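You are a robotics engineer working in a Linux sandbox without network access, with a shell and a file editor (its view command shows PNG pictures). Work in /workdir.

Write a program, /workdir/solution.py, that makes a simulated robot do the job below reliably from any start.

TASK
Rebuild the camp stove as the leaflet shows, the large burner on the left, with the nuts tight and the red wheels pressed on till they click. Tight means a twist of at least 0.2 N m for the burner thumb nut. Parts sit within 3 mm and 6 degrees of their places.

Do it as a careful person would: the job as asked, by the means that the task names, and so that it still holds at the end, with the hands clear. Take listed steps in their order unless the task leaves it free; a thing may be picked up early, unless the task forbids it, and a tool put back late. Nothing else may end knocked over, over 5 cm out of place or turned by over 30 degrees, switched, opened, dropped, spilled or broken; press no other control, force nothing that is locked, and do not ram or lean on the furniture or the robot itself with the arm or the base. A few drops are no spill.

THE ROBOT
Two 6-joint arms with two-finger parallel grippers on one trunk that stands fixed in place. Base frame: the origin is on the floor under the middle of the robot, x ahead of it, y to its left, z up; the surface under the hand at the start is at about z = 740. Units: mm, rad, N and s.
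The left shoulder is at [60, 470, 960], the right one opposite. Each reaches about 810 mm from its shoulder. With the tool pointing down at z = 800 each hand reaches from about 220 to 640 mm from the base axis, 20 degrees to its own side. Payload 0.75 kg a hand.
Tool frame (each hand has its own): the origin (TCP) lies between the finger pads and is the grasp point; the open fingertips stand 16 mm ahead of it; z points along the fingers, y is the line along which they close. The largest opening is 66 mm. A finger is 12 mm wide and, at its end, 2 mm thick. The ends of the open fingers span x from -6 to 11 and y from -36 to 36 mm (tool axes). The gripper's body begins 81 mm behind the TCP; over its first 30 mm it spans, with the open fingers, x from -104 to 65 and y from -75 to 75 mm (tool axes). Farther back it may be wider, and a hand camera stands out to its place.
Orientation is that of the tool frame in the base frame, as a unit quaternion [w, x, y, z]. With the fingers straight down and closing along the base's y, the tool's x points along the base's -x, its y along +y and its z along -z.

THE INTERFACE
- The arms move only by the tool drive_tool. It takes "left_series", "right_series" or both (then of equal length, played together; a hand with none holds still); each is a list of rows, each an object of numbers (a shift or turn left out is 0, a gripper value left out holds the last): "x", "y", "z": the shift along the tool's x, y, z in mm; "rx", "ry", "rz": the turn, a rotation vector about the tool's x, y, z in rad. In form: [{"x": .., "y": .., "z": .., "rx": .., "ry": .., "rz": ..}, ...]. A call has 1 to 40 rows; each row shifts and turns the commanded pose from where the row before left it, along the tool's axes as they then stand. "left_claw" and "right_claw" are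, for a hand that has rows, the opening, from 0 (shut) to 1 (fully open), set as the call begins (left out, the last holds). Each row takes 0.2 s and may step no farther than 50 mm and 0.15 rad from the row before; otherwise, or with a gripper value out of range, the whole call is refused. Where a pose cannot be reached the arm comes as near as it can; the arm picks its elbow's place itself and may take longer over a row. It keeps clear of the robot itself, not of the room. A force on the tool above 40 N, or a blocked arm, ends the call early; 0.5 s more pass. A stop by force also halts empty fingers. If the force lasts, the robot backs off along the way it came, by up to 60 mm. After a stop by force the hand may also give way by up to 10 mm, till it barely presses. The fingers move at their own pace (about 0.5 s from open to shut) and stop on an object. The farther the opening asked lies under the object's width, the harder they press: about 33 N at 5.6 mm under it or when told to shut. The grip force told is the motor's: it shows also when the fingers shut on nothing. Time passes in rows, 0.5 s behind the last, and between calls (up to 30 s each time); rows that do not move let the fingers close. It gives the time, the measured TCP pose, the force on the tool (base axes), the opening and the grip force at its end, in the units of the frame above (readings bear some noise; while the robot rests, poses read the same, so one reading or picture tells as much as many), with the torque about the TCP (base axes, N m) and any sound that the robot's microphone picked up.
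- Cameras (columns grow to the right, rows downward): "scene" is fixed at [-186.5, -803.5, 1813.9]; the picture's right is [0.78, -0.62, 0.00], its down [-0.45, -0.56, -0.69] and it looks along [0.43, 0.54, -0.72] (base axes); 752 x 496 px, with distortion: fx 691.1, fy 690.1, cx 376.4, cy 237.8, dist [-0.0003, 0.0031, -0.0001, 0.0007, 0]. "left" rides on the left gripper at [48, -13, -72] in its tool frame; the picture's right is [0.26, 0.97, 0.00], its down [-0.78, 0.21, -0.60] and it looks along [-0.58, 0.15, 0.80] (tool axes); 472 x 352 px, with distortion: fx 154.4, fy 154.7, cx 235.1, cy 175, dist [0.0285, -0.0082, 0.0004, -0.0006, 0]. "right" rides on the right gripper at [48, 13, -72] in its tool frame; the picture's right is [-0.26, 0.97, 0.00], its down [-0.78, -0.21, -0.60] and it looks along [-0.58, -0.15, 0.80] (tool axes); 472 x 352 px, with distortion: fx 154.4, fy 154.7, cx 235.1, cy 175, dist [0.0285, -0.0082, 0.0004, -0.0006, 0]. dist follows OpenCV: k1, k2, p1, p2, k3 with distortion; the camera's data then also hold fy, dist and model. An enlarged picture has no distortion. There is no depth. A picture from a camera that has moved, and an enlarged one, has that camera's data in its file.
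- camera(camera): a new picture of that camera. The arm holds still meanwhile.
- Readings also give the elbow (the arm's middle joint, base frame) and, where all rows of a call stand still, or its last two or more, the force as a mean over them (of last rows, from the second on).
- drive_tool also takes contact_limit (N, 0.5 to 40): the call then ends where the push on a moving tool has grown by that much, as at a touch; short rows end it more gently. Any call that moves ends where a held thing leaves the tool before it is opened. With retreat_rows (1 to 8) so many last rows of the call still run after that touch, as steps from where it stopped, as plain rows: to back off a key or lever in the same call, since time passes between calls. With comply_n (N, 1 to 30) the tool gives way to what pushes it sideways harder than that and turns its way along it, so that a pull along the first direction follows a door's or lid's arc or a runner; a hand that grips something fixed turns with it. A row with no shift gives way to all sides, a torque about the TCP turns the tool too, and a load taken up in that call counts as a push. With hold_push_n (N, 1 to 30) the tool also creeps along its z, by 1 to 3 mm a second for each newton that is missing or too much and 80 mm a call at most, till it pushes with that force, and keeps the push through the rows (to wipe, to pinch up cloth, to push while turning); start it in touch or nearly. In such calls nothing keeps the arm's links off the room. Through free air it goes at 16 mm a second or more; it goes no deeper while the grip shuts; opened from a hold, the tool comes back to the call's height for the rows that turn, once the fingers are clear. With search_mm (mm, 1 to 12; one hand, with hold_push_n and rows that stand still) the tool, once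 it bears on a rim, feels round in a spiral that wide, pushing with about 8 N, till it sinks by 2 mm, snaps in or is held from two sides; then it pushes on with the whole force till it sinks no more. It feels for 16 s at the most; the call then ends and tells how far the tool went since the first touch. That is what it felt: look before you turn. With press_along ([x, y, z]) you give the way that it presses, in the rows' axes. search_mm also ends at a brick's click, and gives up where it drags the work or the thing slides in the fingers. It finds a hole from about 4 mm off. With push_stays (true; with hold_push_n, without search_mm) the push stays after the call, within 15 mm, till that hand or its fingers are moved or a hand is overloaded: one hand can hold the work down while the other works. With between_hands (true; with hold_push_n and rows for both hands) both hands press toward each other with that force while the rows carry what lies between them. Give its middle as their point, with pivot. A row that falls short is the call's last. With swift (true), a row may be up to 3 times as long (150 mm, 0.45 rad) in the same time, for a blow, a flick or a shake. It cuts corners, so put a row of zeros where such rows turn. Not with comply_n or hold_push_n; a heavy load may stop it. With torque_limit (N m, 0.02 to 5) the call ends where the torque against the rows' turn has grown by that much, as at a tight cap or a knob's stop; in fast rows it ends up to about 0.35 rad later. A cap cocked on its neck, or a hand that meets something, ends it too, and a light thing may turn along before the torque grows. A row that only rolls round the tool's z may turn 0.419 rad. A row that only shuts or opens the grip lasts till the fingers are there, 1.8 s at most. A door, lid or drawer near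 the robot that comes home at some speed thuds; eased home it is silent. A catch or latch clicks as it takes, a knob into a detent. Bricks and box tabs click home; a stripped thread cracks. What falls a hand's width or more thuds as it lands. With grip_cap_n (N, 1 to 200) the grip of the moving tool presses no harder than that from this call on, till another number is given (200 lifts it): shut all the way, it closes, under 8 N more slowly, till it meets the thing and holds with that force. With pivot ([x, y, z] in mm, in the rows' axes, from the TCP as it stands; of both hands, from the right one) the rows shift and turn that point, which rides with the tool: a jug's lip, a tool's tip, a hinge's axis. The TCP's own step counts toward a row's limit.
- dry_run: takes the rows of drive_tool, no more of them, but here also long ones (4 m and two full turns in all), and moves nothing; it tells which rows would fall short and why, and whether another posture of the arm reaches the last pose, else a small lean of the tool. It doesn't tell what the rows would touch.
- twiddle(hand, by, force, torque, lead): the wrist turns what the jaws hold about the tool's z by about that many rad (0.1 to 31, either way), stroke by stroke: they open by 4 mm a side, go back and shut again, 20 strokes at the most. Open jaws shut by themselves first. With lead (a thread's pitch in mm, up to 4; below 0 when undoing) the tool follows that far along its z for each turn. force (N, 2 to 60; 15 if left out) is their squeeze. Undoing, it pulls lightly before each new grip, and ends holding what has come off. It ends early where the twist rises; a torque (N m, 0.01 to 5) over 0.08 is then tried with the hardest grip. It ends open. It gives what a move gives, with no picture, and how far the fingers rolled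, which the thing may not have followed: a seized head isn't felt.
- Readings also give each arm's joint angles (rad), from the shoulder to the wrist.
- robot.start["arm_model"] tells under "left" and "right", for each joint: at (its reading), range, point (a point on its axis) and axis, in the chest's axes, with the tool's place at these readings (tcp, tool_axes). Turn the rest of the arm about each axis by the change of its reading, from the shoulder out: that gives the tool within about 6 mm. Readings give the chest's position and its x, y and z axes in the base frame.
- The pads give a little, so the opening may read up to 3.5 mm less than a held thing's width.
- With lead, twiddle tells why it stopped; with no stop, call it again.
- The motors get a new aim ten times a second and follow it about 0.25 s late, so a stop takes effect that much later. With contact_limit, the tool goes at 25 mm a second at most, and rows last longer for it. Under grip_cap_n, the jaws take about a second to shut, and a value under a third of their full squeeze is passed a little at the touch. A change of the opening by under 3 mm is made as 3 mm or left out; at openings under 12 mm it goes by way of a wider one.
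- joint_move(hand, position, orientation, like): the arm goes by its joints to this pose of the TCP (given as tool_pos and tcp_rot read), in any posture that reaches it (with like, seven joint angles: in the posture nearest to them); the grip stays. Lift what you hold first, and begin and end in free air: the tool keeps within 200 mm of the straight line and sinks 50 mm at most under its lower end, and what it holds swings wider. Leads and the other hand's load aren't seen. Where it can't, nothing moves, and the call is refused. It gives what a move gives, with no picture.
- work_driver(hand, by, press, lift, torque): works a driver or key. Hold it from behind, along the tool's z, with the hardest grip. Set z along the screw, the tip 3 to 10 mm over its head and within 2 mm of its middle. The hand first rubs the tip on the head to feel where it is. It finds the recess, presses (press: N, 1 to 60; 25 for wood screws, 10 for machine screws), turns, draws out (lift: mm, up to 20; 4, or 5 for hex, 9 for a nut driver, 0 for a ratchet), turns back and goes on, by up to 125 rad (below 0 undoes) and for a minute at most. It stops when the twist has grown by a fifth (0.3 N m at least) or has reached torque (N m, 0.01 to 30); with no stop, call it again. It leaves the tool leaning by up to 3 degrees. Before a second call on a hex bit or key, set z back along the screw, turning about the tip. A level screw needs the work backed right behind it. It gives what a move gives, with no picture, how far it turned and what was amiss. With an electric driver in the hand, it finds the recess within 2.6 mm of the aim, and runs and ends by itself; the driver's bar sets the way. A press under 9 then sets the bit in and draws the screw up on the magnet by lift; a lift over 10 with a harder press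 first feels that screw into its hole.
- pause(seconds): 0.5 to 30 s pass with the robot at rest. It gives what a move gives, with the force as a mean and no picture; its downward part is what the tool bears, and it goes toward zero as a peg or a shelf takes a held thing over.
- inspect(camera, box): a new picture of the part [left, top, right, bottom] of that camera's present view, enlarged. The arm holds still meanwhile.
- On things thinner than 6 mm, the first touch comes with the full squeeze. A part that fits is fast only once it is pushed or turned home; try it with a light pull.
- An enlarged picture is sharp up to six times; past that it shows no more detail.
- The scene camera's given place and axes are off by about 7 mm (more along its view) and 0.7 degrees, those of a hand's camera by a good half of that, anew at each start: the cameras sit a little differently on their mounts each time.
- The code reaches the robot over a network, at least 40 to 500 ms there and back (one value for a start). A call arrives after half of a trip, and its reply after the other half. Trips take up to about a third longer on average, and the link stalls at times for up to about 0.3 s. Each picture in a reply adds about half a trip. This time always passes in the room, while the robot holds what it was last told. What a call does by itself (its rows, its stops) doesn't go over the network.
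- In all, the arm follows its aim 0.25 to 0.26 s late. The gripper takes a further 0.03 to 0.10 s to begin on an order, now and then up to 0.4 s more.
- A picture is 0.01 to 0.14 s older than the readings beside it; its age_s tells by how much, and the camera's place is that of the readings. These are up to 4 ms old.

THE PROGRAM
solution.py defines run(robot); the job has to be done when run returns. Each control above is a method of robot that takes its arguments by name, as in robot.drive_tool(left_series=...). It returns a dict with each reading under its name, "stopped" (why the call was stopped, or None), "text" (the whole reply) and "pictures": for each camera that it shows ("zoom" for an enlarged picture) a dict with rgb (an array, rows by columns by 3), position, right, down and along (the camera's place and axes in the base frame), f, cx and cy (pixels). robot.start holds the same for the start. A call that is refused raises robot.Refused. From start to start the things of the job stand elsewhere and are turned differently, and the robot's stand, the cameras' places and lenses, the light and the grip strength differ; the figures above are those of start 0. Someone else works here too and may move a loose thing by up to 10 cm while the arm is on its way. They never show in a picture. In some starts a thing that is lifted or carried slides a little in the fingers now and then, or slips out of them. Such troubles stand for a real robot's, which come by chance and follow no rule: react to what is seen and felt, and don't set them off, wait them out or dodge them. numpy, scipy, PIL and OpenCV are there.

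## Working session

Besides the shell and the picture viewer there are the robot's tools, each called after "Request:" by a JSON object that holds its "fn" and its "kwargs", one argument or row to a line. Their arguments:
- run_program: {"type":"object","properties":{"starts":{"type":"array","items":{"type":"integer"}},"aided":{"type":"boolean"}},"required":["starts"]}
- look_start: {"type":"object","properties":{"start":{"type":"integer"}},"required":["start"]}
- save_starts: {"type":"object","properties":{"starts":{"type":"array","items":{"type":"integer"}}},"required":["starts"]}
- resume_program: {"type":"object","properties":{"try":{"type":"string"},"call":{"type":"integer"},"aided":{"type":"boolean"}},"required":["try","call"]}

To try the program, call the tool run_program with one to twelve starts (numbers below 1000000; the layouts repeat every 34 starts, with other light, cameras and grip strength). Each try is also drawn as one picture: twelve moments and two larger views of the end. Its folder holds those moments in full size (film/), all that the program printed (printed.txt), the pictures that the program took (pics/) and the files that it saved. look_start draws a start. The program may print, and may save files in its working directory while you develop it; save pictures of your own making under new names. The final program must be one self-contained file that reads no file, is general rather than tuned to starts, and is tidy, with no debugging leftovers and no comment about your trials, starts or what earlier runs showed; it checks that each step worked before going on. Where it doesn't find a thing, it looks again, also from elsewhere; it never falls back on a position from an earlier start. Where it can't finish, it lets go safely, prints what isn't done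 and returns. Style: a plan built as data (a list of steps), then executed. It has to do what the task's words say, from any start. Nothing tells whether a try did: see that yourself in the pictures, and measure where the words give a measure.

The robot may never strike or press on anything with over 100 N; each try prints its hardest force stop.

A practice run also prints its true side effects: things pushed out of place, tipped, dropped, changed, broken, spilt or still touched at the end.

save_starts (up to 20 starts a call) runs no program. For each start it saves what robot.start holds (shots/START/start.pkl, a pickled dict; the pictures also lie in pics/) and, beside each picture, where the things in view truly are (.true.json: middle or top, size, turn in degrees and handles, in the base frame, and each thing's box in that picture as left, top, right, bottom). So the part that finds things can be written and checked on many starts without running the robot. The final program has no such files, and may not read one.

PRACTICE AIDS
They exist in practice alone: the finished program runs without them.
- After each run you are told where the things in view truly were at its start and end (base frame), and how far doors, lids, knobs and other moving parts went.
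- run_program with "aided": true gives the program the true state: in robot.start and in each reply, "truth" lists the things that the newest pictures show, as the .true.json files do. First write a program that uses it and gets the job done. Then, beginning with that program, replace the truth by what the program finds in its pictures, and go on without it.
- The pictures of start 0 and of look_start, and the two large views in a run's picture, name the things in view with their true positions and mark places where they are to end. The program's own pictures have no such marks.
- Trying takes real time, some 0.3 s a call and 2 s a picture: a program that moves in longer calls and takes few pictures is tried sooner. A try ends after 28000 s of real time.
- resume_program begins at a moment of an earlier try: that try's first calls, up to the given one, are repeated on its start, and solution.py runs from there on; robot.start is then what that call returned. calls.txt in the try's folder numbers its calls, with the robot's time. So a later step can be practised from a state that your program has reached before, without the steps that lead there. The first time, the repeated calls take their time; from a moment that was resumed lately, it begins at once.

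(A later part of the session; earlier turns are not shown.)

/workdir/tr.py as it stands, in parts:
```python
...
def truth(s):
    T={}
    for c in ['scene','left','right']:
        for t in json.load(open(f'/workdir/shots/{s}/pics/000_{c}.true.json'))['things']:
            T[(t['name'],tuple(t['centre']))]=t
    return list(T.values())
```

View /tmp/a.png

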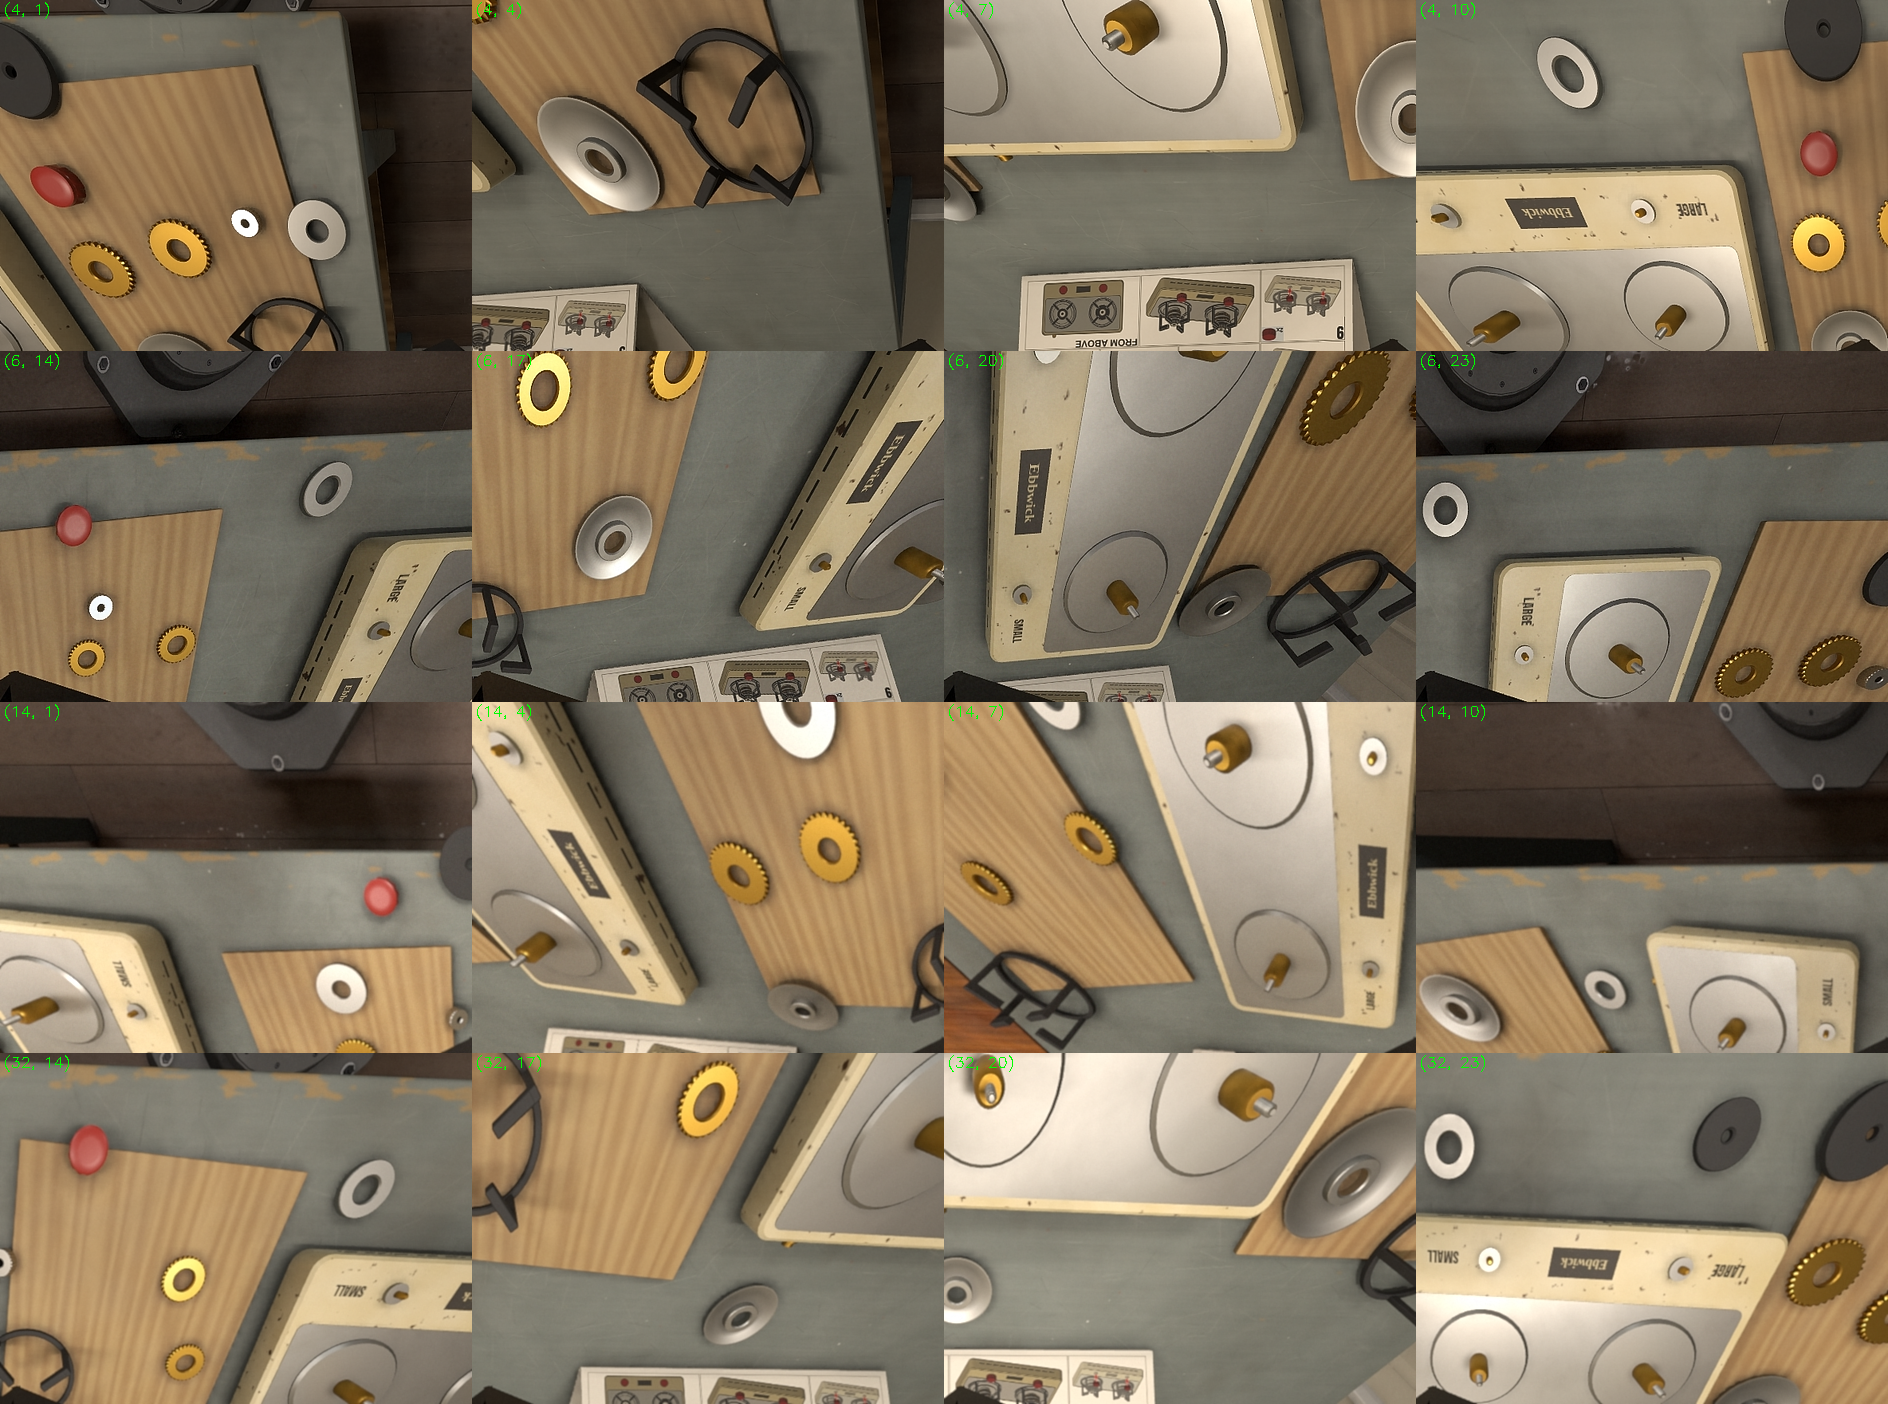

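```bash
cd /workdir && ls && cat src/a_geo.py && cat src/b_view.py
```

```text
ba.py
cal1.py
cal2.py
cal3.py
cal4.py
cal5.py
cal6.py
cal7.py
dev.py
exp.py
kin.py
lib0.py
mont.py
pics
runs
sheet.py
shots
solution.py
src
start0
tr.py
import cv2
import numpy as np
from scipy.spatial.transform import Rotation

UP = np.array([0.0, 0.0, 1.0])


# ---------------------------------------------------------------- geometry

def turn(vector):
    """Rotation matrix of a rotation vector."""
    return cv2.Rodrigues(np.asarray(vector, float))[0]


def turn_vector(matrix):
    return Rotation.from_matrix(matrix).as_rotvec()


def unit(v):
    v = np.asarray(v, float)
    return v / (np.linalg.norm(v, axis=-1, keepdims=True) + 1e-12)


def length(v):
    return float(np.linalg.norm(v))


def wrap(angle, period=2 * np.pi):
    return (angle + period / 2) % period - period / 2


def frame(rotation=None, origin=(0, 0, 0)):
    """A 4 x 4 pose."""
    pose = np.eye(4)
    if rotation is not None:
        pose[:3, :3] = rotation
    pose[:3, 3] = origin
    return pose


def inverse(pose):
    return frame(pose[:3, :3].T, -pose[:3, :3].T @ pose[:3, 3])


def place(pose, points):
    return np.asarray(points, float) @ pose[:3, :3].T + pose[:3, 3]


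def shifted(pose, shift):
    return frame(pose[:3, :3], pose[:3, 3] + shift)


def nudged(pose, step):
    """The pose after a shift and a turn along its own axes."""
    return pose @ frame(turn(step[3:]), step[:3])


def step_between(a, b):
    """Shift and turn, along the axes of a, that lead from pose a to pose b."""
    d = inverse(a) @ b
    return np.r_[d[:3, 3], turn_vector(d[:3, :3])]


def shortest_turn(a, b):
    """The smallest rotation that takes direction a to direction b."""
    axis = np.cross(a, b)
    return turn(unit(axis) * np.arctan2(length(axis), a @ b))


def angle_between(a, b):
    return float(np.arctan2(length(np.cross(a, b)), a @ b))


def yaw_of(pose):
    return float(np.arctan2(pose[1, 0], pose[0, 0]))


def upright(origin, yaw=0.0):
    return frame(turn([0, 0, yaw]), origin)


# ---------------------------------------------------------------- pictures and outline fitting

class View:
    """A picture with its lens and the pose of its camera."""

    def __init__(self, picture, pose=None):
        self.rgb = picture["rgb"]
        self.height, self.width = self.rgb.shape[:2]
        self.f = np.array([picture["f"], picture.get("fy", picture["f"])])
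        self.middle = np.array([picture["cx"], picture["cy"]])
        self.dist = np.asarray(picture.get("dist", np.zeros(5)), float)
        axes = np.array([picture["right"], picture["down"], picture["along"]]).T
        self.told = frame(Rotation.from_matrix(axes).as_matrix(), picture["position"])
        self.pose = self.told if pose is None else pose
        self.free = np.ones((self.height, self.width), np.uint8)
        self.tones = cv2.GaussianBlur(np.sqrt(self.rgb.astype(np.float32) + 4), (0, 0), 0.7)
        grain = cv2.Sobel(self.tones, cv2.CV_32F, 1, 0, scale=0.125)
        self.grain = max(float(np.percentile(np.linalg.norm(grain, axis=2), 30)), 0.01)

    def pixels(self, points):
        """Pixels of points given in the camera's frame."""
        depth = np.maximum(points[..., 2], 1e-3)
        x, y = np.clip(points[..., 0] / depth, -2.2, 2.2), np.clip(points[..., 1] / depth, -2.2, 2.2)
        k1, k2, p1, p2, _ = self.dist
        r2 = np.minimum(x * x + y * y, 4.5)
        gain = 1 + k1 * r2 + k2 * r2 * r2
        u = x * gain + 2 * p1 * x * y + p2 * (r2 + 2 * x * x)
        v = y * gain + p1 * (r2 + 2 * y * y) + 2 * p2 * x * y
        return np.stack([u, v], -1) * self.f + self.middle

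    def project(self, points):
        return self.pixels(place(inverse(self.pose), points))

    def shows(self, uv, border=3):
        """Which pixels lie in the picture and are not covered."""
        u, v = np.rint(uv[..., 0]).astype(int), np.rint(uv[..., 1]).astype(int)
        inside = (u >= border) & (v >= border) & (u < self.width - border) & (v < self.height - border)
        return inside & (self.free[np.clip(v, 0, self.height - 1), np.clip(u, 0, self.width - 1)] > 0)

    def cover(self, points, margin=3):
        """Blank out what lies behind a convex body, given by points in the camera's frame."""
        points = points[points[:, 2] > 3]
        if len(points) > 2:
            hull = cv2.convexHull(np.rint(self.pixels(points)).astype(np.int32))
            cv2.fillConvexPoly(self.free, hull, 0)
            cv2.polylines(self.free, [hull], True, 0, max(1, int(2 * margin)))

    def edges(self, uv, normal, reach, keep=4):
        """Offsets and weights of the clearest edges along each normal."""
        steps = np.arange(-np.ceil(reach) - 1, np.ceil(reach) + 1.01, 0.5)
        along = normal[:, ::-1] * [-1, 1]
        lines = []
        for side in (-1.5, 0.0, 1.5):
            at = (uv + side * along)[:, None] + steps[None, :, None] * normal[:, None]
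            at = at.astype(np.float32)
            lines.append(cv2.remap(self.tones, at[..., 0], at[..., 1], cv2.INTER_CUBIC,
                                   borderMode=cv2.BORDER_REPLICATE))
        mean = sum(lines) / 3
        slope = np.linalg.norm(mean[:, 2:] - mean[:, :-2], axis=2)
        sideways = np.linalg.norm(lines[2] - lines[0], axis=2)[:, 2:-2] / 3
        before, peak, after = slope[:, :-2], slope[:, 1:-1], slope[:, 2:]
        offset = steps[2:-2] + 0.25 * (before - after) / np.minimum(before - 2 * peak + after, -1e-6)
        clear = np.maximum(peak - 1.5 * sideways - 1.5 * self.grain, 0) * (peak > before) * (peak >= after)
        clear = clear * self.shows(at[:, 2:-2] - 1.5 * along[:, None], 1)
        best = np.argsort(-clear, axis=1)[:, :keep]
        clear = np.take_along_axis(clear, best, 1)
        return np.take_along_axis(offset, best, 1), clear / (clear + 0.08 + 2 * self.grain)


def trace(view, shape, pose):
    """The visible outline of a shape at a pose in the camera's frame: points, pixels and normals."""
    points, tangents, weights = shape.outline(inverse(pose)[:3, 3])
    seen = place(pose, points)
    uv = view.pixels(seen)
    along = unit(view.pixels(place(pose, points + 0.05 * tangents)) - uv)
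    keep = view.shows(uv) & (seen[:, 2] > 10)
    return points[keep], uv[keep], along[keep][:, ::-1] * [1, -1], weights[keep]


class Fit:
    """Result of fitting a shape: pose in the camera's frame, share of the outline found, covariance."""

    def __init__(self, pose, score=0.0, count=0, cov=None):
        self.pose, self.score, self.count, self.cov = pose, score, count, cov


def fit(view, shape, guess, spread, blur=4.0, anchor=None):
    """Fit a shape's outline to the edges of a picture.

    spread says how far (mm and rad, along the shape's axes) the pose may lie from the anchor;
    blur is the distance in pixels over which edges attract at first.
    """
    pose, anchor = guess, guess if anchor is None else anchor
    prior = np.diag(1 / np.asarray(spread, float) ** 2)
    probes = np.array([0.1, 0.1, 0.1, 0.001, 0.001, 0.001])
    for sigma in np.r_[np.geomspace(blur, 0.7, max(2, int(np.log(blur / 0.7) / 0.35) + 1)), 0.7]:
        points, uv, normal, weights = trace(view, shape, pose)
        if len(points) < 12:
            return Fit(guess)
        offset, clear = view.edges(uv, normal, 2.5 * sigma + 1)
        jacobian = np.stack([((view.pixels(place(nudged(pose, step), points)) - uv) * normal).sum(1)
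                             for step in np.diag(probes)], 1) / probes
        astray, step = step_between(anchor, pose), np.zeros(6)
        for _ in range(4):
            miss = offset - (jacobian @ step)[:, None]
            pull = clear * np.exp(-0.5 * (miss / sigma) ** 2)
            share = weights[:, None] * pull / (pull.sum(1, keepdims=True) + 0.1) / (2 * sigma ** 2)
            normal_matrix = (jacobian.T * share.sum(1)) @ jacobian + prior
            step = np.linalg.solve(normal_matrix, jacobian.T @ (share * offset).sum(1) - prior @ astray)
        pose = nudged(pose, step)
    found = (clear * np.exp(-0.5 * (miss / 1.0) ** 2)).max(1)
    return Fit(pose, float(found @ weights / weights.sum()), len(points), np.linalg.inv(normal_matrix))


# ---------------------------------------------------------------- shapes

class Lathe:
    """A turned body: its (radius, height) profile, and a weight for the edge at each corner."""

    GRID = 4

    def __init__(self, profile, at=(0, 0, 0), pitch=2.5):
        profile = np.array(profile, float)
        self.at, self.profile, self.pitch = np.array(at, float), profile, pitch
        self.radius, self.top = profile[:, 0].max(), profile[:, 1].max()
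        self.solid = np.zeros((int(self.top * self.GRID) + 3, int(self.radius * self.GRID) + 3), np.uint8)
        cv2.fillPoly(self.solid, [np.rint(profile[:, :2] * self.GRID * 16).astype(np.int32)], 1, shift=4)
        self.solid = cv2.erode(self.solid, np.ones((3, 3), np.uint8))
        rings = []
        for radius, height, weight in profile:
            if weight > 0:
                a = np.linspace(0, 2 * np.pi, max(16, int(2 * np.pi * radius / pitch)), endpoint=False)
                rings.append(np.c_[radius * np.cos(a), radius * np.sin(a), height + 0 * a,
                                   -np.sin(a), np.cos(a), 0 * a, weight + 0 * a])
        self.rings = np.vstack(rings)

    def curves(self, eye):
        rows = [self.rings]
        eye = eye - self.at
        for (r0, z0, _), (r1, z1, _) in zip(self.profile[:-1], self.profile[1:]):
            if abs(r0 - r1) < 0.01 and z1 - z0 > 6 and length(eye[:2]) > 1.5 * r0:
                z = np.linspace(z0 + 1, z1 - 1, int((z1 - z0) / self.pitch) + 1)
                for side in (-1, 1):
                    a = np.arctan2(eye[1], eye[0]) + side * np.arccos(r0 / length(eye[:2]))
                    rows.append(np.c_[r0 * np.cos(a) + 0 * z, r0 * np.sin(a) + 0 * z, z,
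                                      0 * z, 0 * z, 1 + 0 * z, 1 + 0 * z])
        rows = np.vstack(rows)
        return rows[:, :3] + self.at, rows[:, 3:6], rows[:, 6]

    def hides(self, points, eye):
        """Which points this body hides from the eye."""
        start, way = points - self.at, unit(eye - points)
        rise = np.where(np.abs(way[:, 2]) < 1e-3, 1e-3, way[:, 2])
        ends = np.sort(np.c_[-start[:, 2], self.top - start[:, 2]] / rise[:, None], axis=1)
        nearest = -(start[:, :2] * way[:, :2]).sum(1) / np.maximum((way[:, :2] ** 2).sum(1), 1e-6)
        chord = self.radius / np.maximum(np.linalg.norm(way[:, :2], axis=1), 1e-3)
        first = np.maximum(np.maximum(ends[:, 0], nearest - chord), 0.3)
        last = np.maximum(np.minimum(ends[:, 1], nearest + chord), first)
        far = first[:, None] + (last - first)[:, None] * np.linspace(0, 1, 20) ** 1.5
        ray = start[:, None] + far[..., None] * way[:, None]
        row = np.clip(np.rint(ray[..., 2] * self.GRID), -1, self.solid.shape[0] - 1).astype(int)
        column = np.minimum(np.rint(np.hypot(ray[..., 0], ray[..., 1]) * self.GRID), self.solid.shape[1] - 1)
        return self.solid[row, column.astype(int)].any(1)


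class Lines:
    """Straight edges, given as (from, to) pairs; they hide nothing."""

    def __init__(self, segments, weight=1.0, pitch=4.0):
        rows = []
        for a, b in np.array(segments, float):
            count = max(1, int(length(b - a) / pitch))
            along = (np.arange(count)[:, None] + 0.5) / count
            rows.append(np.c_[a + along * (b - a), np.tile(unit(b - a), (count, 1))])
        self.rows, self.weight = np.vstack(rows), weight

    def curves(self, eye):
        return self.rows[:, :3], self.rows[:, 3:], np.full(len(self.rows), self.weight)

    def hides(self, points, eye):
        return np.zeros(len(points), bool)


class Shape:
    """Bodies whose edges are sought, and further bodies that only hide them."""

    def __init__(self, bodies, screens=()):
        self.bodies, self.screens = list(bodies), list(screens)

    def outline(self, eye):
        points, tangents, weights = (np.concatenate(c) for c in zip(*(b.curves(eye) for b in self.bodies)))
        seen = np.ones(len(points), bool)
        for body in self.bodies + self.screens:
            seen[seen] = ~body.hides(points[seen], eye)
        return points[seen], tangents[seen], weights[seen]


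def rounded_box(x0, x1, y0, y1, corner, z):
    """Edges of a level rectangle with rounded corners."""
    points = []
    for k, (x, y) in enumerate([(x1 - corner, y1 - corner), (x0 + corner, y1 - corner),
                                (x0 + corner, y0 + corner), (x1 - corner, y0 + corner)]):
        for a in (k + np.linspace(0, 1, 5 if corner else 1)) * np.pi / 2:
            points.append((x + corner * np.cos(a), y + corner * np.sin(a), z))
    return list(zip(points, points[1:] + points[:1]))
```

```bash
cd /workdir && cat dev.py sheet.py ba.py cal1.py kin.py lib0.py tr.py; ls runs
```

```text
import glob,pickle,json
for _f in sorted(glob.glob('/workdir/src/[ab]_*.py')): exec(compile(open(_f).read(),_f,'exec'))
from sheet import sheet,pics
np.set_printoptions(suppress=True,linewidth=200,precision=2)
def draw(view,shape,pose,k=2,im=None,col=(0,255,0),gam=0.7):
    if im is None:
        im=cv2.resize(((view.rgb/255.)**gam*255).astype(np.uint8),None,fx=k,fy=k,interpolation=cv2.INTER_CUBIC)
        m=cv2.resize(view.free,None,fx=k,fy=k,interpolation=cv2.INTER_NEAREST)==0
        im[m,2]=im[m,2]//2+90
    _,uv,_,_=trace(view,shape,pose)
    for u,v in (uv+0.5)*k-0.5:
        im[int(round(v)),int(round(u))]=col
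    return im
import pickle,cv2,numpy as np
def sheet(ims,cols,out,labels=None):
    h=max(i.shape[0] for i in ims);w=max(i.shape[1] for i in ims)
    W=np.zeros((h*((len(ims)+cols-1)//cols),w*cols,3),np.uint8)
    for k,i in enumerate(ims):
        W[(k//cols)*h:(k//cols)*h+i.shape[0],(k%cols)*w:(k%cols)*w+i.shape[1]]=i
        if labels is not None: cv2.putText(W,str(labels[k]),((k%cols)*w+3,(k//cols)*h+14),0,0.5,(0,255,0),1)
    cv2.imwrite(out,W[:,:,::-1])
def pics(run): return [l for l in pickle.load(open(f'/workdir/runs/{run}/log.pkl','rb')) if l[0]=='pic']
from dev import *
def allcurves(S,eye): return [np.concatenate(c) for c in zip(*(b.curves(eye) for b in S.bodies))]
def bundle(make,D,views,poses,sigmas,fixed=(),pprior=(20,20,20,.2,.2,.2),dprior=2.0,verbose=True):
    keys=[k for k in D if k not in fixed];D=dict(D);poses=list(poses);n=len(keys);D0=dict(D)
    for sig in sigmas:
        S=make(D);SP=[make({**D,k:D[k]+1e-5}) for k in keys]
        H=np.eye(n)/dprior**2;g=-np.array([D[k]-D0[k] for k in keys])/dprior**2;back=[];sc=[]
        for v,T in zip(views,poses):
            eye=inverse(T)[:3,3];P,Tn,W=allcurves(S,eye)
            m=np.ones(len(P),bool)
            for b in S.bodies+S.screens: m[m]=~b.hides(P[m],eye)
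            X=place(T,P);uv=v.pixels(X);m&=v.shows(uv)&(X[:,2]>10)
            al=unit(v.pixels(place(T,P+.05*Tn))-uv)[m];N=al[:,::-1]*[1,-1];uv=uv[m]
            s=max(0.6,sig*v.f[0]/np.median(X[m,2]))
            off,cl=v.edges(uv,N,2.5*s+1)
            pr=np.array([.1,.1,.1,.001,.001,.001])
            Jp=np.stack([((v.pixels(place(nudged(T,st),P[m]))-uv)*N).sum(1) for st in np.diag(pr)],1)/pr
            Jd=[]
            for S2 in SP:
                P2=allcurves(S2,eye)[0]
                Jd.append(((v.pixels(place(T,P2[m]))-uv)*N).sum(1)/1e-5 if len(P2)==len(P) else np.zeros(m.sum()))
            Jd=np.stack(Jd,1)
            pull=cl*np.exp(-.5*(off/s)**2);sh=W[m,None]*pull/(pull.sum(1,keepdims=True)+.1)/(2*s*s)
            w=sh.sum(1);b=(sh*off).sum(1);sc.append(pull.max(1).mean())
            A=(Jp.T*w)@Jp+np.diag(1/np.array(pprior)**2);B=(Jp.T*w)@Jd;Ai=np.linalg.inv(A)
            H+=(Jd.T*w)@Jd-B.T@Ai@B;g+=Jd.T@b-B.T@Ai@Jp.T@b;back.append((Ai,B,Jp.T@b))
        d=np.linalg.solve(H,g)
        for k,x in zip(keys,d):D[k]+=x
        poses=[nudged(T,Ai@(gp-B@d)) for T,(Ai,B,gp) in zip(poses,back)]
    if verbose: print(np.mean(sc).round(3),{k:round(float(x),2) for k,x in D.items()})
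    return D,poses
from dev import *
D=dict(dx=150,dy0=-62,dy1=68,dc=8,lx=28,ly0=-102,ly1=-79,lz=0,bx=160,by0=-121,by1=78,bz=-4,bc=14,pr1=46.5,pr2=49.5,ph=5,ph2=2,postr=9.5,posth=38,postc=42,postr2=6.5,studr=3.2,studh=60,sy=-90.5,sr=10,sh=4,spr=3,sph=15,sph2=18)
def stove(D):
    g=type('o',(),D)
    B=[Lines(rounded_box(-g.dx,g.dx,g.dy0,g.dy1,g.dc,0)),Lines(rounded_box(-g.lx,g.lx,g.ly0,g.ly1,0,g.lz),pitch=3),Lines(rounded_box(-g.bx,g.bx,g.by0,g.by1,g.bc,g.bz),0.5)]
    for x in (-80,80):
        B.append(Lathe([(0,0,0),(g.pr2,0,.7),(g.pr2,g.ph2,0.5),(g.pr1,g.ph,1),(g.postr,g.ph,1),(g.postr,g.posth,.5),(g.postr2,g.postc,.3),(g.studr,g.postc,.5),(g.studr,g.studh-2,.5),(g.studr-1.5,g.studh,.3),(0,g.studh,0)],(x,0,0)))
        B.append(Lathe([(0,0,0),(g.sr,0,.5),(g.sr,g.sh,1),(g.spr,g.sh,1),(g.spr,g.sph,.5),(g.spr-1.5,g.sph2,.5),(0,g.sph2,0)],(x,g.sy,0)))
    return Shape(B)
def fingers(width):
    out=[]
    for s in (-1,1):
        w=width/2
        P=[(x,s*(w+y),z) for z,xs,ys in [(16,(-6,6),(0,2)),(-50,(-26,26),(0,22)),(-80,(-26,26),(0,24))] for x in xs for y in ys]
        out.append(np.array(P,float))
    return out
def mkview(l):
    v=View(l[3]);T=frame(l[5],l[4]);c=inverse(v.told)@T
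    for F in fingers(l[7]): v.cover(place(c,F),3*v.f[0]/154)
    v.tool=T;v.q=l[6];v.side=l[1]
    return v
def search(v,S,g):
    best=None
    for rx in (-.06,0,.06):
        for ry in (-.06,0,.06):
            f=fit(v,S,frame(turn([rx,ry,0]))@g,[10,10,10,.05,.05,.05],blur=5*v.f[0]/154)
            if best is None or f.score*f.count**.3>best.score*best.count**.3:best=f
    return best
if __name__=='__main__':
    W=upright([448+17,68,785],np.radians(-89))
    A=pics('005_start0');B=pics('006_start0')
    S=stove(D);ims=[];V=[]
    for l in A[:18]+B[:13]+B[13:14]:
        v=mkview(l)
        if v.f[0]<160 or not V: f=search(v,S,inverse(v.told)@W)
        else:
            pv,pf=V[-1];f=fit(v,S,inverse(v.told)@pv.told@pf.pose,[3,3,3,.02,.02,.02],blur=v.f[0]/154*2)
        V.append((v,f));e=step_between(v.told,W@inverse(f.pose))
        print(len(V)-1,int(v.f[0]),round(f.score,2),f.count,e[:3],np.degrees(e[3:]))
        ims.append(draw(v,S,f.pose,1))
    pickle.dump([(l,f.pose,f.score) for l,(v,f) in zip(A[:18]+B[:14],V)],open('/tmp/cal1.pkl','wb'))
    sheet([ims[i] for i in [1,3,5,7,9,11,13,17,19,20,22,24]],4,'/tmp/a.png')
import numpy as np,pickle
from lib0 import *
J6=[0,1,3,4,5,6]
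class Kin:
    def __init__(s,start,side):
        m=start['arm_model'][side];s.at=np.array(m['at'])[J6];C=np.array(start['chest axes']).T;o=np.array(start['chest position'])
        C=np.eye(3);o=np.array([0,0,960.])
        s.pt=np.array(m['point'])[J6]@C.T+o;s.ax=np.array(m['axis'])[J6]@C.T;s.ax/=np.linalg.norm(s.ax,axis=1)[:,None]
        s.tcp=C@np.array(m['tcp'])+o;s.R0=Rot.from_matrix(C@np.array(m['tool_axes']).T).as_matrix()
    def fk(s,q,jac=False):
        R=np.eye(3);t=np.zeros(3);A=[];P=[]
        for i in range(6):
            A.append(R@s.ax[i]);P.append(R@s.pt[i]+t)
            E=ex(s.ax[i]*(q[i]-s.at[i]));t=t+R@(s.pt[i]-E@s.pt[i]);R=R@E
        p=R@s.tcp+t
        if jac: return p,R@s.R0,np.array([np.r_[np.cross(a,p-c),a] for a,c in zip(A,P)]).T
        return p,R@s.R0
    def ik(s,p,R,q):
        q=np.array(q,float)
        for i in range(30):
            p1,R1,J=s.fk(q,True);e=np.r_[p-p1,rv(R@R1.T)];d=np.linalg.solve(J,e);q+=d*min(1,0.3/abs(d).max())
            if abs(d).max()<1e-8:break
        return q
import numpy as np, pickle, cv2
from scipy.spatial.transform import Rotation as Rot
def qmat(q): return Rot.from_quat([q[1],q[2],q[3],q[0]]).as_matrix()
def rv(R): return Rot.from_matrix(R).as_rotvec()
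def ex(v): return Rot.from_rotvec(v).as_matrix()
DOWN=np.diag([-1.,1,-1])
def orient(az,tilt): return ex([0,0,az])@ex([0,-tilt,0])@DOWN
LOG=[]
class Arm:
    def __init__(s,robot,side):
        s.r=robot;s.side=side;s.read(robot.start);s.pc=s.p.copy();s.Rc=s.R.copy()
    def read(s,r):
        s.last=r;s.p=np.array(r[s.side+'_tool_pos']);s.R=qmat(r[s.side+'_tcp_rot']);s.q=np.array(r[s.side+'_joint angles']);s.f=np.array(r[s.side+'_wrist_force']);s.w=r[s.side+'_width']
    def rows(s,p,R,step=30,ang=0.12):
        d=np.array(p)-s.pc;w=rv(s.Rc.T@R)
        n=max(1,int(np.ceil(max(np.linalg.norm(d)/step,np.linalg.norm(w)/ang))))
        out=[]
        for i in range(n):
            t=s.Rc.T@d/n
            out.append(dict(zip(['x','y','z','rx','ry','rz'],map(float,[*t,*(w/n)]))))
            s.Rc=s.Rc@ex(w/n)
        s.pc=np.array(p,float)
        return out
    def drive(s,rows,claw=None,**k):
        if claw is not None:k[s.side+'_claw']=claw
        for i in range(0,len(rows),40):
            r=s.r.drive_tool(**{s.side+'_series':rows[i:i+40]},**k)
        s.read(r)
        if r['stopped']:print('STOP',r['stopped'])
        LOG.append(('move',s.side,s.pc.copy(),s.Rc.copy(),{k:v for k,v in r.items() if k!='pictures'}))
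        return r
    def go(s,p,R=None,step=30,claw=None,**k):
        return s.drive(s.rows(p,s.Rc if R is None else R,step),claw,**k)
    def pic(s,box=None,tag=''):
        r=s.r.camera(camera=s.side) if box is None else s.r.inspect(camera=s.side,box=[int(b) for b in box])
        s.read(r) if s.side+'_tool_pos' in r else None
        pic=list(r['pictures'].values())[0]
        LOG.append(('pic',s.side,tag,pic,s.p.copy(),s.R.copy(),s.q.copy(),s.w,r.get('truth')))
        return pic
    def show(s,t=''):
        print(t,'err',(s.p-s.pc).round(1),np.degrees(rv(s.R@s.Rc.T)).round(2),'f',s.f,'q',s.q)
def save(): pickle.dump(LOG,open('log.pkl','wb'))
import json,numpy as np
def truth(s):
    T={}
    for c in ['scene','left','right']:
        for t in json.load(open(f'/workdir/shots/{s}/pics/000_{c}.true.json'))['things']:
            T[(t['name'],tuple(t['centre']))]=t
    return list(T.values())
003_start0
004_start0
005_start0
006_start0
007_start1
007_start2
007_start3
008_start3
009_start10
009_start12
009_start14
009_start19
009_start25
009_start30
009_start32
009_start4
009_start6
009_start8
```

View /workdir/start0/pics/000_scene.png

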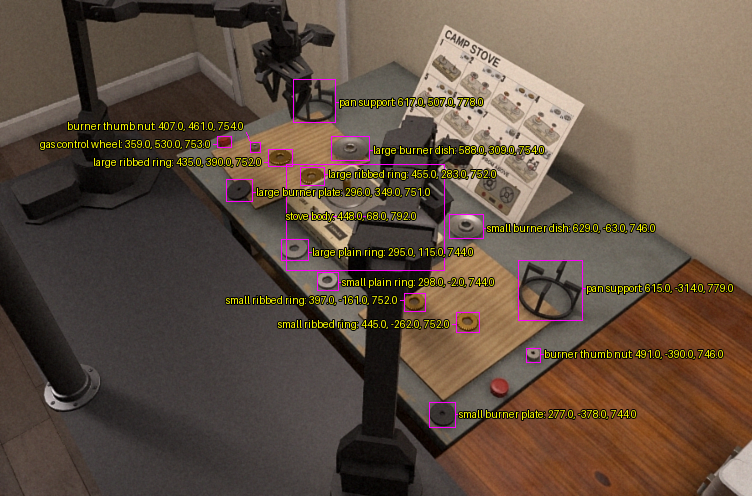

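```bash
cd /workdir && cat exp.py; python3 -c "
from tr import *
for t in truth(4): print(t)
"; python3 -c "
import pickle;print(pickle.load(open('/tmp/cal2.pkl','rb'))[0])"; cat cal7.py
```

```text
def run(robot):
    A={s:Arm(robot,s) for s in ('left','right')}
    T=robot.start['truth']
    b=np.array([t for t in T if t['name']=='stove body'][0]['centre'])
    LOG.append(('start',{k:v for k,v in robot.start.items() if k!='pictures'}))
    for s,sg in (('left',1),('right',-1)): A[s].go([300,sg*480,1020],orient(0,0),step=45)
    for s,sg in (('left',1),('right',-1)):
        a=A[s];S=np.array([60,sg*470,960.])
        for cam,t in [([330,440,1160],0),([430,440,1130],.32),([430,140,1120],.32),([330,140,1160],0)]:
            R=orient(-sg*0.26,t);a.go(np.array(cam)*[1,sg,1]-R@[48,0,-72],R,step=45,claw=0)
            a.pic(tag='survey');a.pic([45,2,245,151],'survey');a.pic([227,2,427,151],'survey')
        az=np.arctan2(b[1]-S[1],b[0]-S[0]);u=np.array([np.cos(az),np.sin(az),0]);r=min(np.linalg.norm((b-S)[:2])-60,540)
        for daz,t,z,w in [(0,0.0,950,0.0),(0.9,.15,930,.35),(-0.9,.15,930,.7),(0,.5,930,1)]:
            p=S+u*r;p[2]=z
            a.go(p,orient(az+daz,t),step=45,claw=w);a.drive([{}]*2)
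            a.pic(tag='cal');a.pic([118,2,354,178],'cal');a.pic([140,100,330,242],'finger')
        if robot.start['pictures']['scene']['position'][1]>0:
          seen=set()
          for t in T:
            c=np.array(t['centre']);n=t['name']
            if n=='stove body' or n in seen or c[1]*sg<0 or ('small' if sg>0 else 'large') in n:continue
            seen.add(n);az=np.arctan2(c[1]-S[1],c[0]-S[0]);d=np.linalg.norm((c-S)[:2])
            big=t['size'][0]
            for tl in (0.0,0.55):
                if d-30>585+200*np.sin(tl):continue
                R=orient(az,tl);p=c+[0,0,60+(50 if 'support' in n else 0)]
                if tl: p=p-np.array([np.cos(az),np.sin(az),0])*(10+(40 if 'support' in n else 0))
                a.go([*a.pc[:2],930],step=45);a.go([*p[:2],930],R,step=45);a.go(p)
                pic=a.pic(tag='raw');dd=c-pic['position'];z=dd@pic['along'];u_=pic['cx']+pic['f']*(dd@pic['right'])/z;v=pic['cy']+pic['f']*(dd@pic['down'])/z
                h=(big*.7+18)*pic['f']/z*1.33;v=np.clip(v,h*.75,351-h*.75)
                a.pic([max(0,u_-h),max(0,v-h*.75),min(471,u_+h),min(351,v+h*.75)],('part',n,t))
          a.go([*a.pc[:2],930],step=45)
        a.go([300,sg*480,1020],orient(0,0),step=45)
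    save()
{'name': 'stove body', 'centre': [465.0, -125.0, 792.0], 'size': [320.0, 206.0, 105.0], 'yaw': -90.0, 'tilt': 0, 'foot_top_z': [740.0, 845.0], 'box': [270, -8, 480, 137]}
{'name': 'large burner dish', 'centre': [547.0, 125.0, 754.0], 'size': [92.0, 92.0, 12.0], 'yaw': 118.0, 'tilt': 0, 'foot_top_z': [748.0, 760.0], 'box': [449, 57, 480, 102]}
{'name': 'large ribbed ring', 'centre': [430.0, 98.0, 752.0], 'size': [56.0, 56.0, 8.0], 'yaw': -87.0, 'tilt': 0, 'foot_top_z': [748.0, 756.0], 'box': [466, 7, 477, 34]}
{'name': 'large plain ring', 'centre': [400.0, 323.0, 749.0], 'size': [56.0, 56.0, 8.0], 'yaw': 94.0, 'tilt': 10, 'foot_top_z': [740.0, 758.0]}
{'name': 'large ribbed ring', 'centre': [412.0, 184.0, 752.0], 'size': [56.0, 56.0, 8.0], 'yaw': -87.0, 'tilt': 0, 'foot_top_z': [748.0, 756.0]}
{'name': 'large burner plate', 'centre': [278.0, 115.0, 750.0], 'size': [58.0, 58.0, 8.0], 'yaw': 90.0, 'tilt': 13, 'foot_top_z': [740.0, 761.0]}
{'name': 'pan support', 'centre': [523.0, 269.0, 781.0], 'size': [112.0, 112.0, 66.0], 'yaw': -90.0, 'tilt': 0, 'foot_top_z': [748.0, 814.0]}
{'name': 'small burner dish', 'centre': [594.0, -352.0, 754.0], 'size': [76.0, 76.0, 12.0], 'yaw': -121.0, 'tilt': 0, 'foot_top_z': [748.0, 760.0], 'box': [247, 141, 273, 164]}
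{'name': 'small ribbed ring', 'centre': [404.0, -355.0, 752.0], 'size': [42.0, 42.0, 8.0], 'yaw': 72.0, 'tilt': 0, 'foot_top_z': [748.0, 756.0], 'box': [233, 71, 251, 93]}
{'name': 'small plain ring', 'centre': [301.0, -85.0, 744.0], 'size': [42.0, 42.0, 8.0], 'yaw': 88.0, 'tilt': 0, 'foot_top_z': [740.0, 748.0]}
{'name': 'small ribbed ring', 'centre': [423.0, -462.0, 752.0], 'size': [42.0, 42.0, 8.0], 'yaw': 5.0, 'tilt': 0, 'foot_top_z': [748.0, 756.0], 'box': [194, 96, 211, 115]}
{'name': 'small burner plate', 'centre': [330.0, -436.0, 752.0], 'size': [44.0, 44.0, 8.0], 'yaw': -112.0, 'tilt': 0, 'foot_top_z': [748.0, 756.0], 'box': [184, 42, 206, 69]}
{'name': 'pan support', 'centre': [557.0, -482.0, 781.0], 'size': [112.0, 112.0, 66.0], 'yaw': 85.0, 'tilt': 0, 'foot_top_z': [748.0, 814.0], 'box': [193, 135, 233, 178]}
{'name': 'burner thumb nut', 'centre': [389.0, 259.0, 754.0], 'size': [25.0, 25.0, 12.0], 'yaw': 88.0, 'tilt': 0, 'foot_top_z': [748.0, 760.0]}
{'name': 'gas control wheel', 'centre': [355.0, 105.0, 756.0], 'size': [32.0, 32.0, 17.0], 'yaw': -53.0, 'tilt': 0, 'foot_top_z': [748.0, 765.0]}
{'name': 'burner thumb nut', 'centre': [487.0, -593.0, 746.0], 'size': [25.0, 25.0, 12.0], 'yaw': 5.0, 'tilt': 0, 'foot_top_z': [740.0, 752.0], 'box': [167, 136, 177, 146]}
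{'dx': np.float64(150.22485009612646), 'dy0': np.float64(-60.15888793687732), 'dy1': np.float64(68.24448035854412), 'dc': np.float64(8.16620144374453), 'lx': np.float64(27.791988264509527), 'ly0': np.float64(-101.35404227956043), 'ly1': np.float64(-78.67706567772336), 'lz': np.float64(-0.01987690831734433), 'bx': np.float64(160.02947435044342), 'by0': np.float64(-118.04110976207286), 'by1': np.float64(77.7594271264197), 'bz': np.float64(-3.2127524923102135), 'bc': np.float64(13.67241766902014), 'pr1': np.float64(45.93567347560302), 'pr2': np.float64(48.868738843330924), 'ph': np.float64(5.357945112779568), 'ph2': np.float64(2.5235558322567337), 'postr': np.float64(8.783060816943106), 'posth': np.float64(37.37238342431964), 'postc': np.float64(40.7946074835384), 'postr2': np.float64(6.515472167798268), 'studr': np.float64(2.9036866629469364), 'studh': np.float64(57.35476257745506), 'sy': np.float64(-89.99175632485701), 'sr': np.float64(8.89800502102575), 'sh': np.float64(3.80383645140126), 'spr': np.float64(2.8264663925925055), 'sph': np.float64(12.404592561322932), 'sph2': np.float64(14.82733956789331)}
from dev import *
from kin import Kin,J6,qmat
L=pickle.load(open('runs/008_start3/log.pkl','rb'));st=L[0][1];K=Kin(st,'left');rows=[]
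for l in L[1:]:
    r=l[4];q=np.array(r['left_joint angles'])[J6];qc=K.ik(l[2],l[3],q);q=K.ik(np.array(r['left_tool_pos']),qmat(r['left_tcp_rot']),q);rows.append((q,qc))
m=np.array(rows);n=len(m)//3
W=np.full((3*330,6*310,3),255,np.uint8)
for k in range(3):
    mm=m[k*n:(k+1)*n]
    for j in range(6):
        x=(mm[:,1,j]-mm[0,1,j])*1000;y=(mm[:,0,j]-mm[0,1,j])*1000;s=2.5 if j==1 else 4 if j==2 else 7
        P=np.c_[j*310+155+x*s,k*330+165-y*s].astype(np.int32)
        for g in range(-60,61,10):
            if abs(g*s)<155:
                cv2.line(W,(int(j*310+155+g*s),k*330+10),(int(j*310+155+g*s),k*330+320),(200,200,200) if g else (0,0,0));cv2.line(W,(j*310,int(k*330+165+g*s)),(j*310+300,int(k*330+165+g*s)),(200,200,200) if g else (0,0,0))
        cv2.polylines(W,[P[:48]],False,(255,0,0),1);cv2.polylines(W,[P[47:]],False,(0,180,255),1)
        for i,p in enumerate(P): cv2.circle(W,tuple(map(int,p)),2,(255,0,0) if i<48 else (0,0,255),-1)
cv2.imwrite('/tmp/a.png',W)
```

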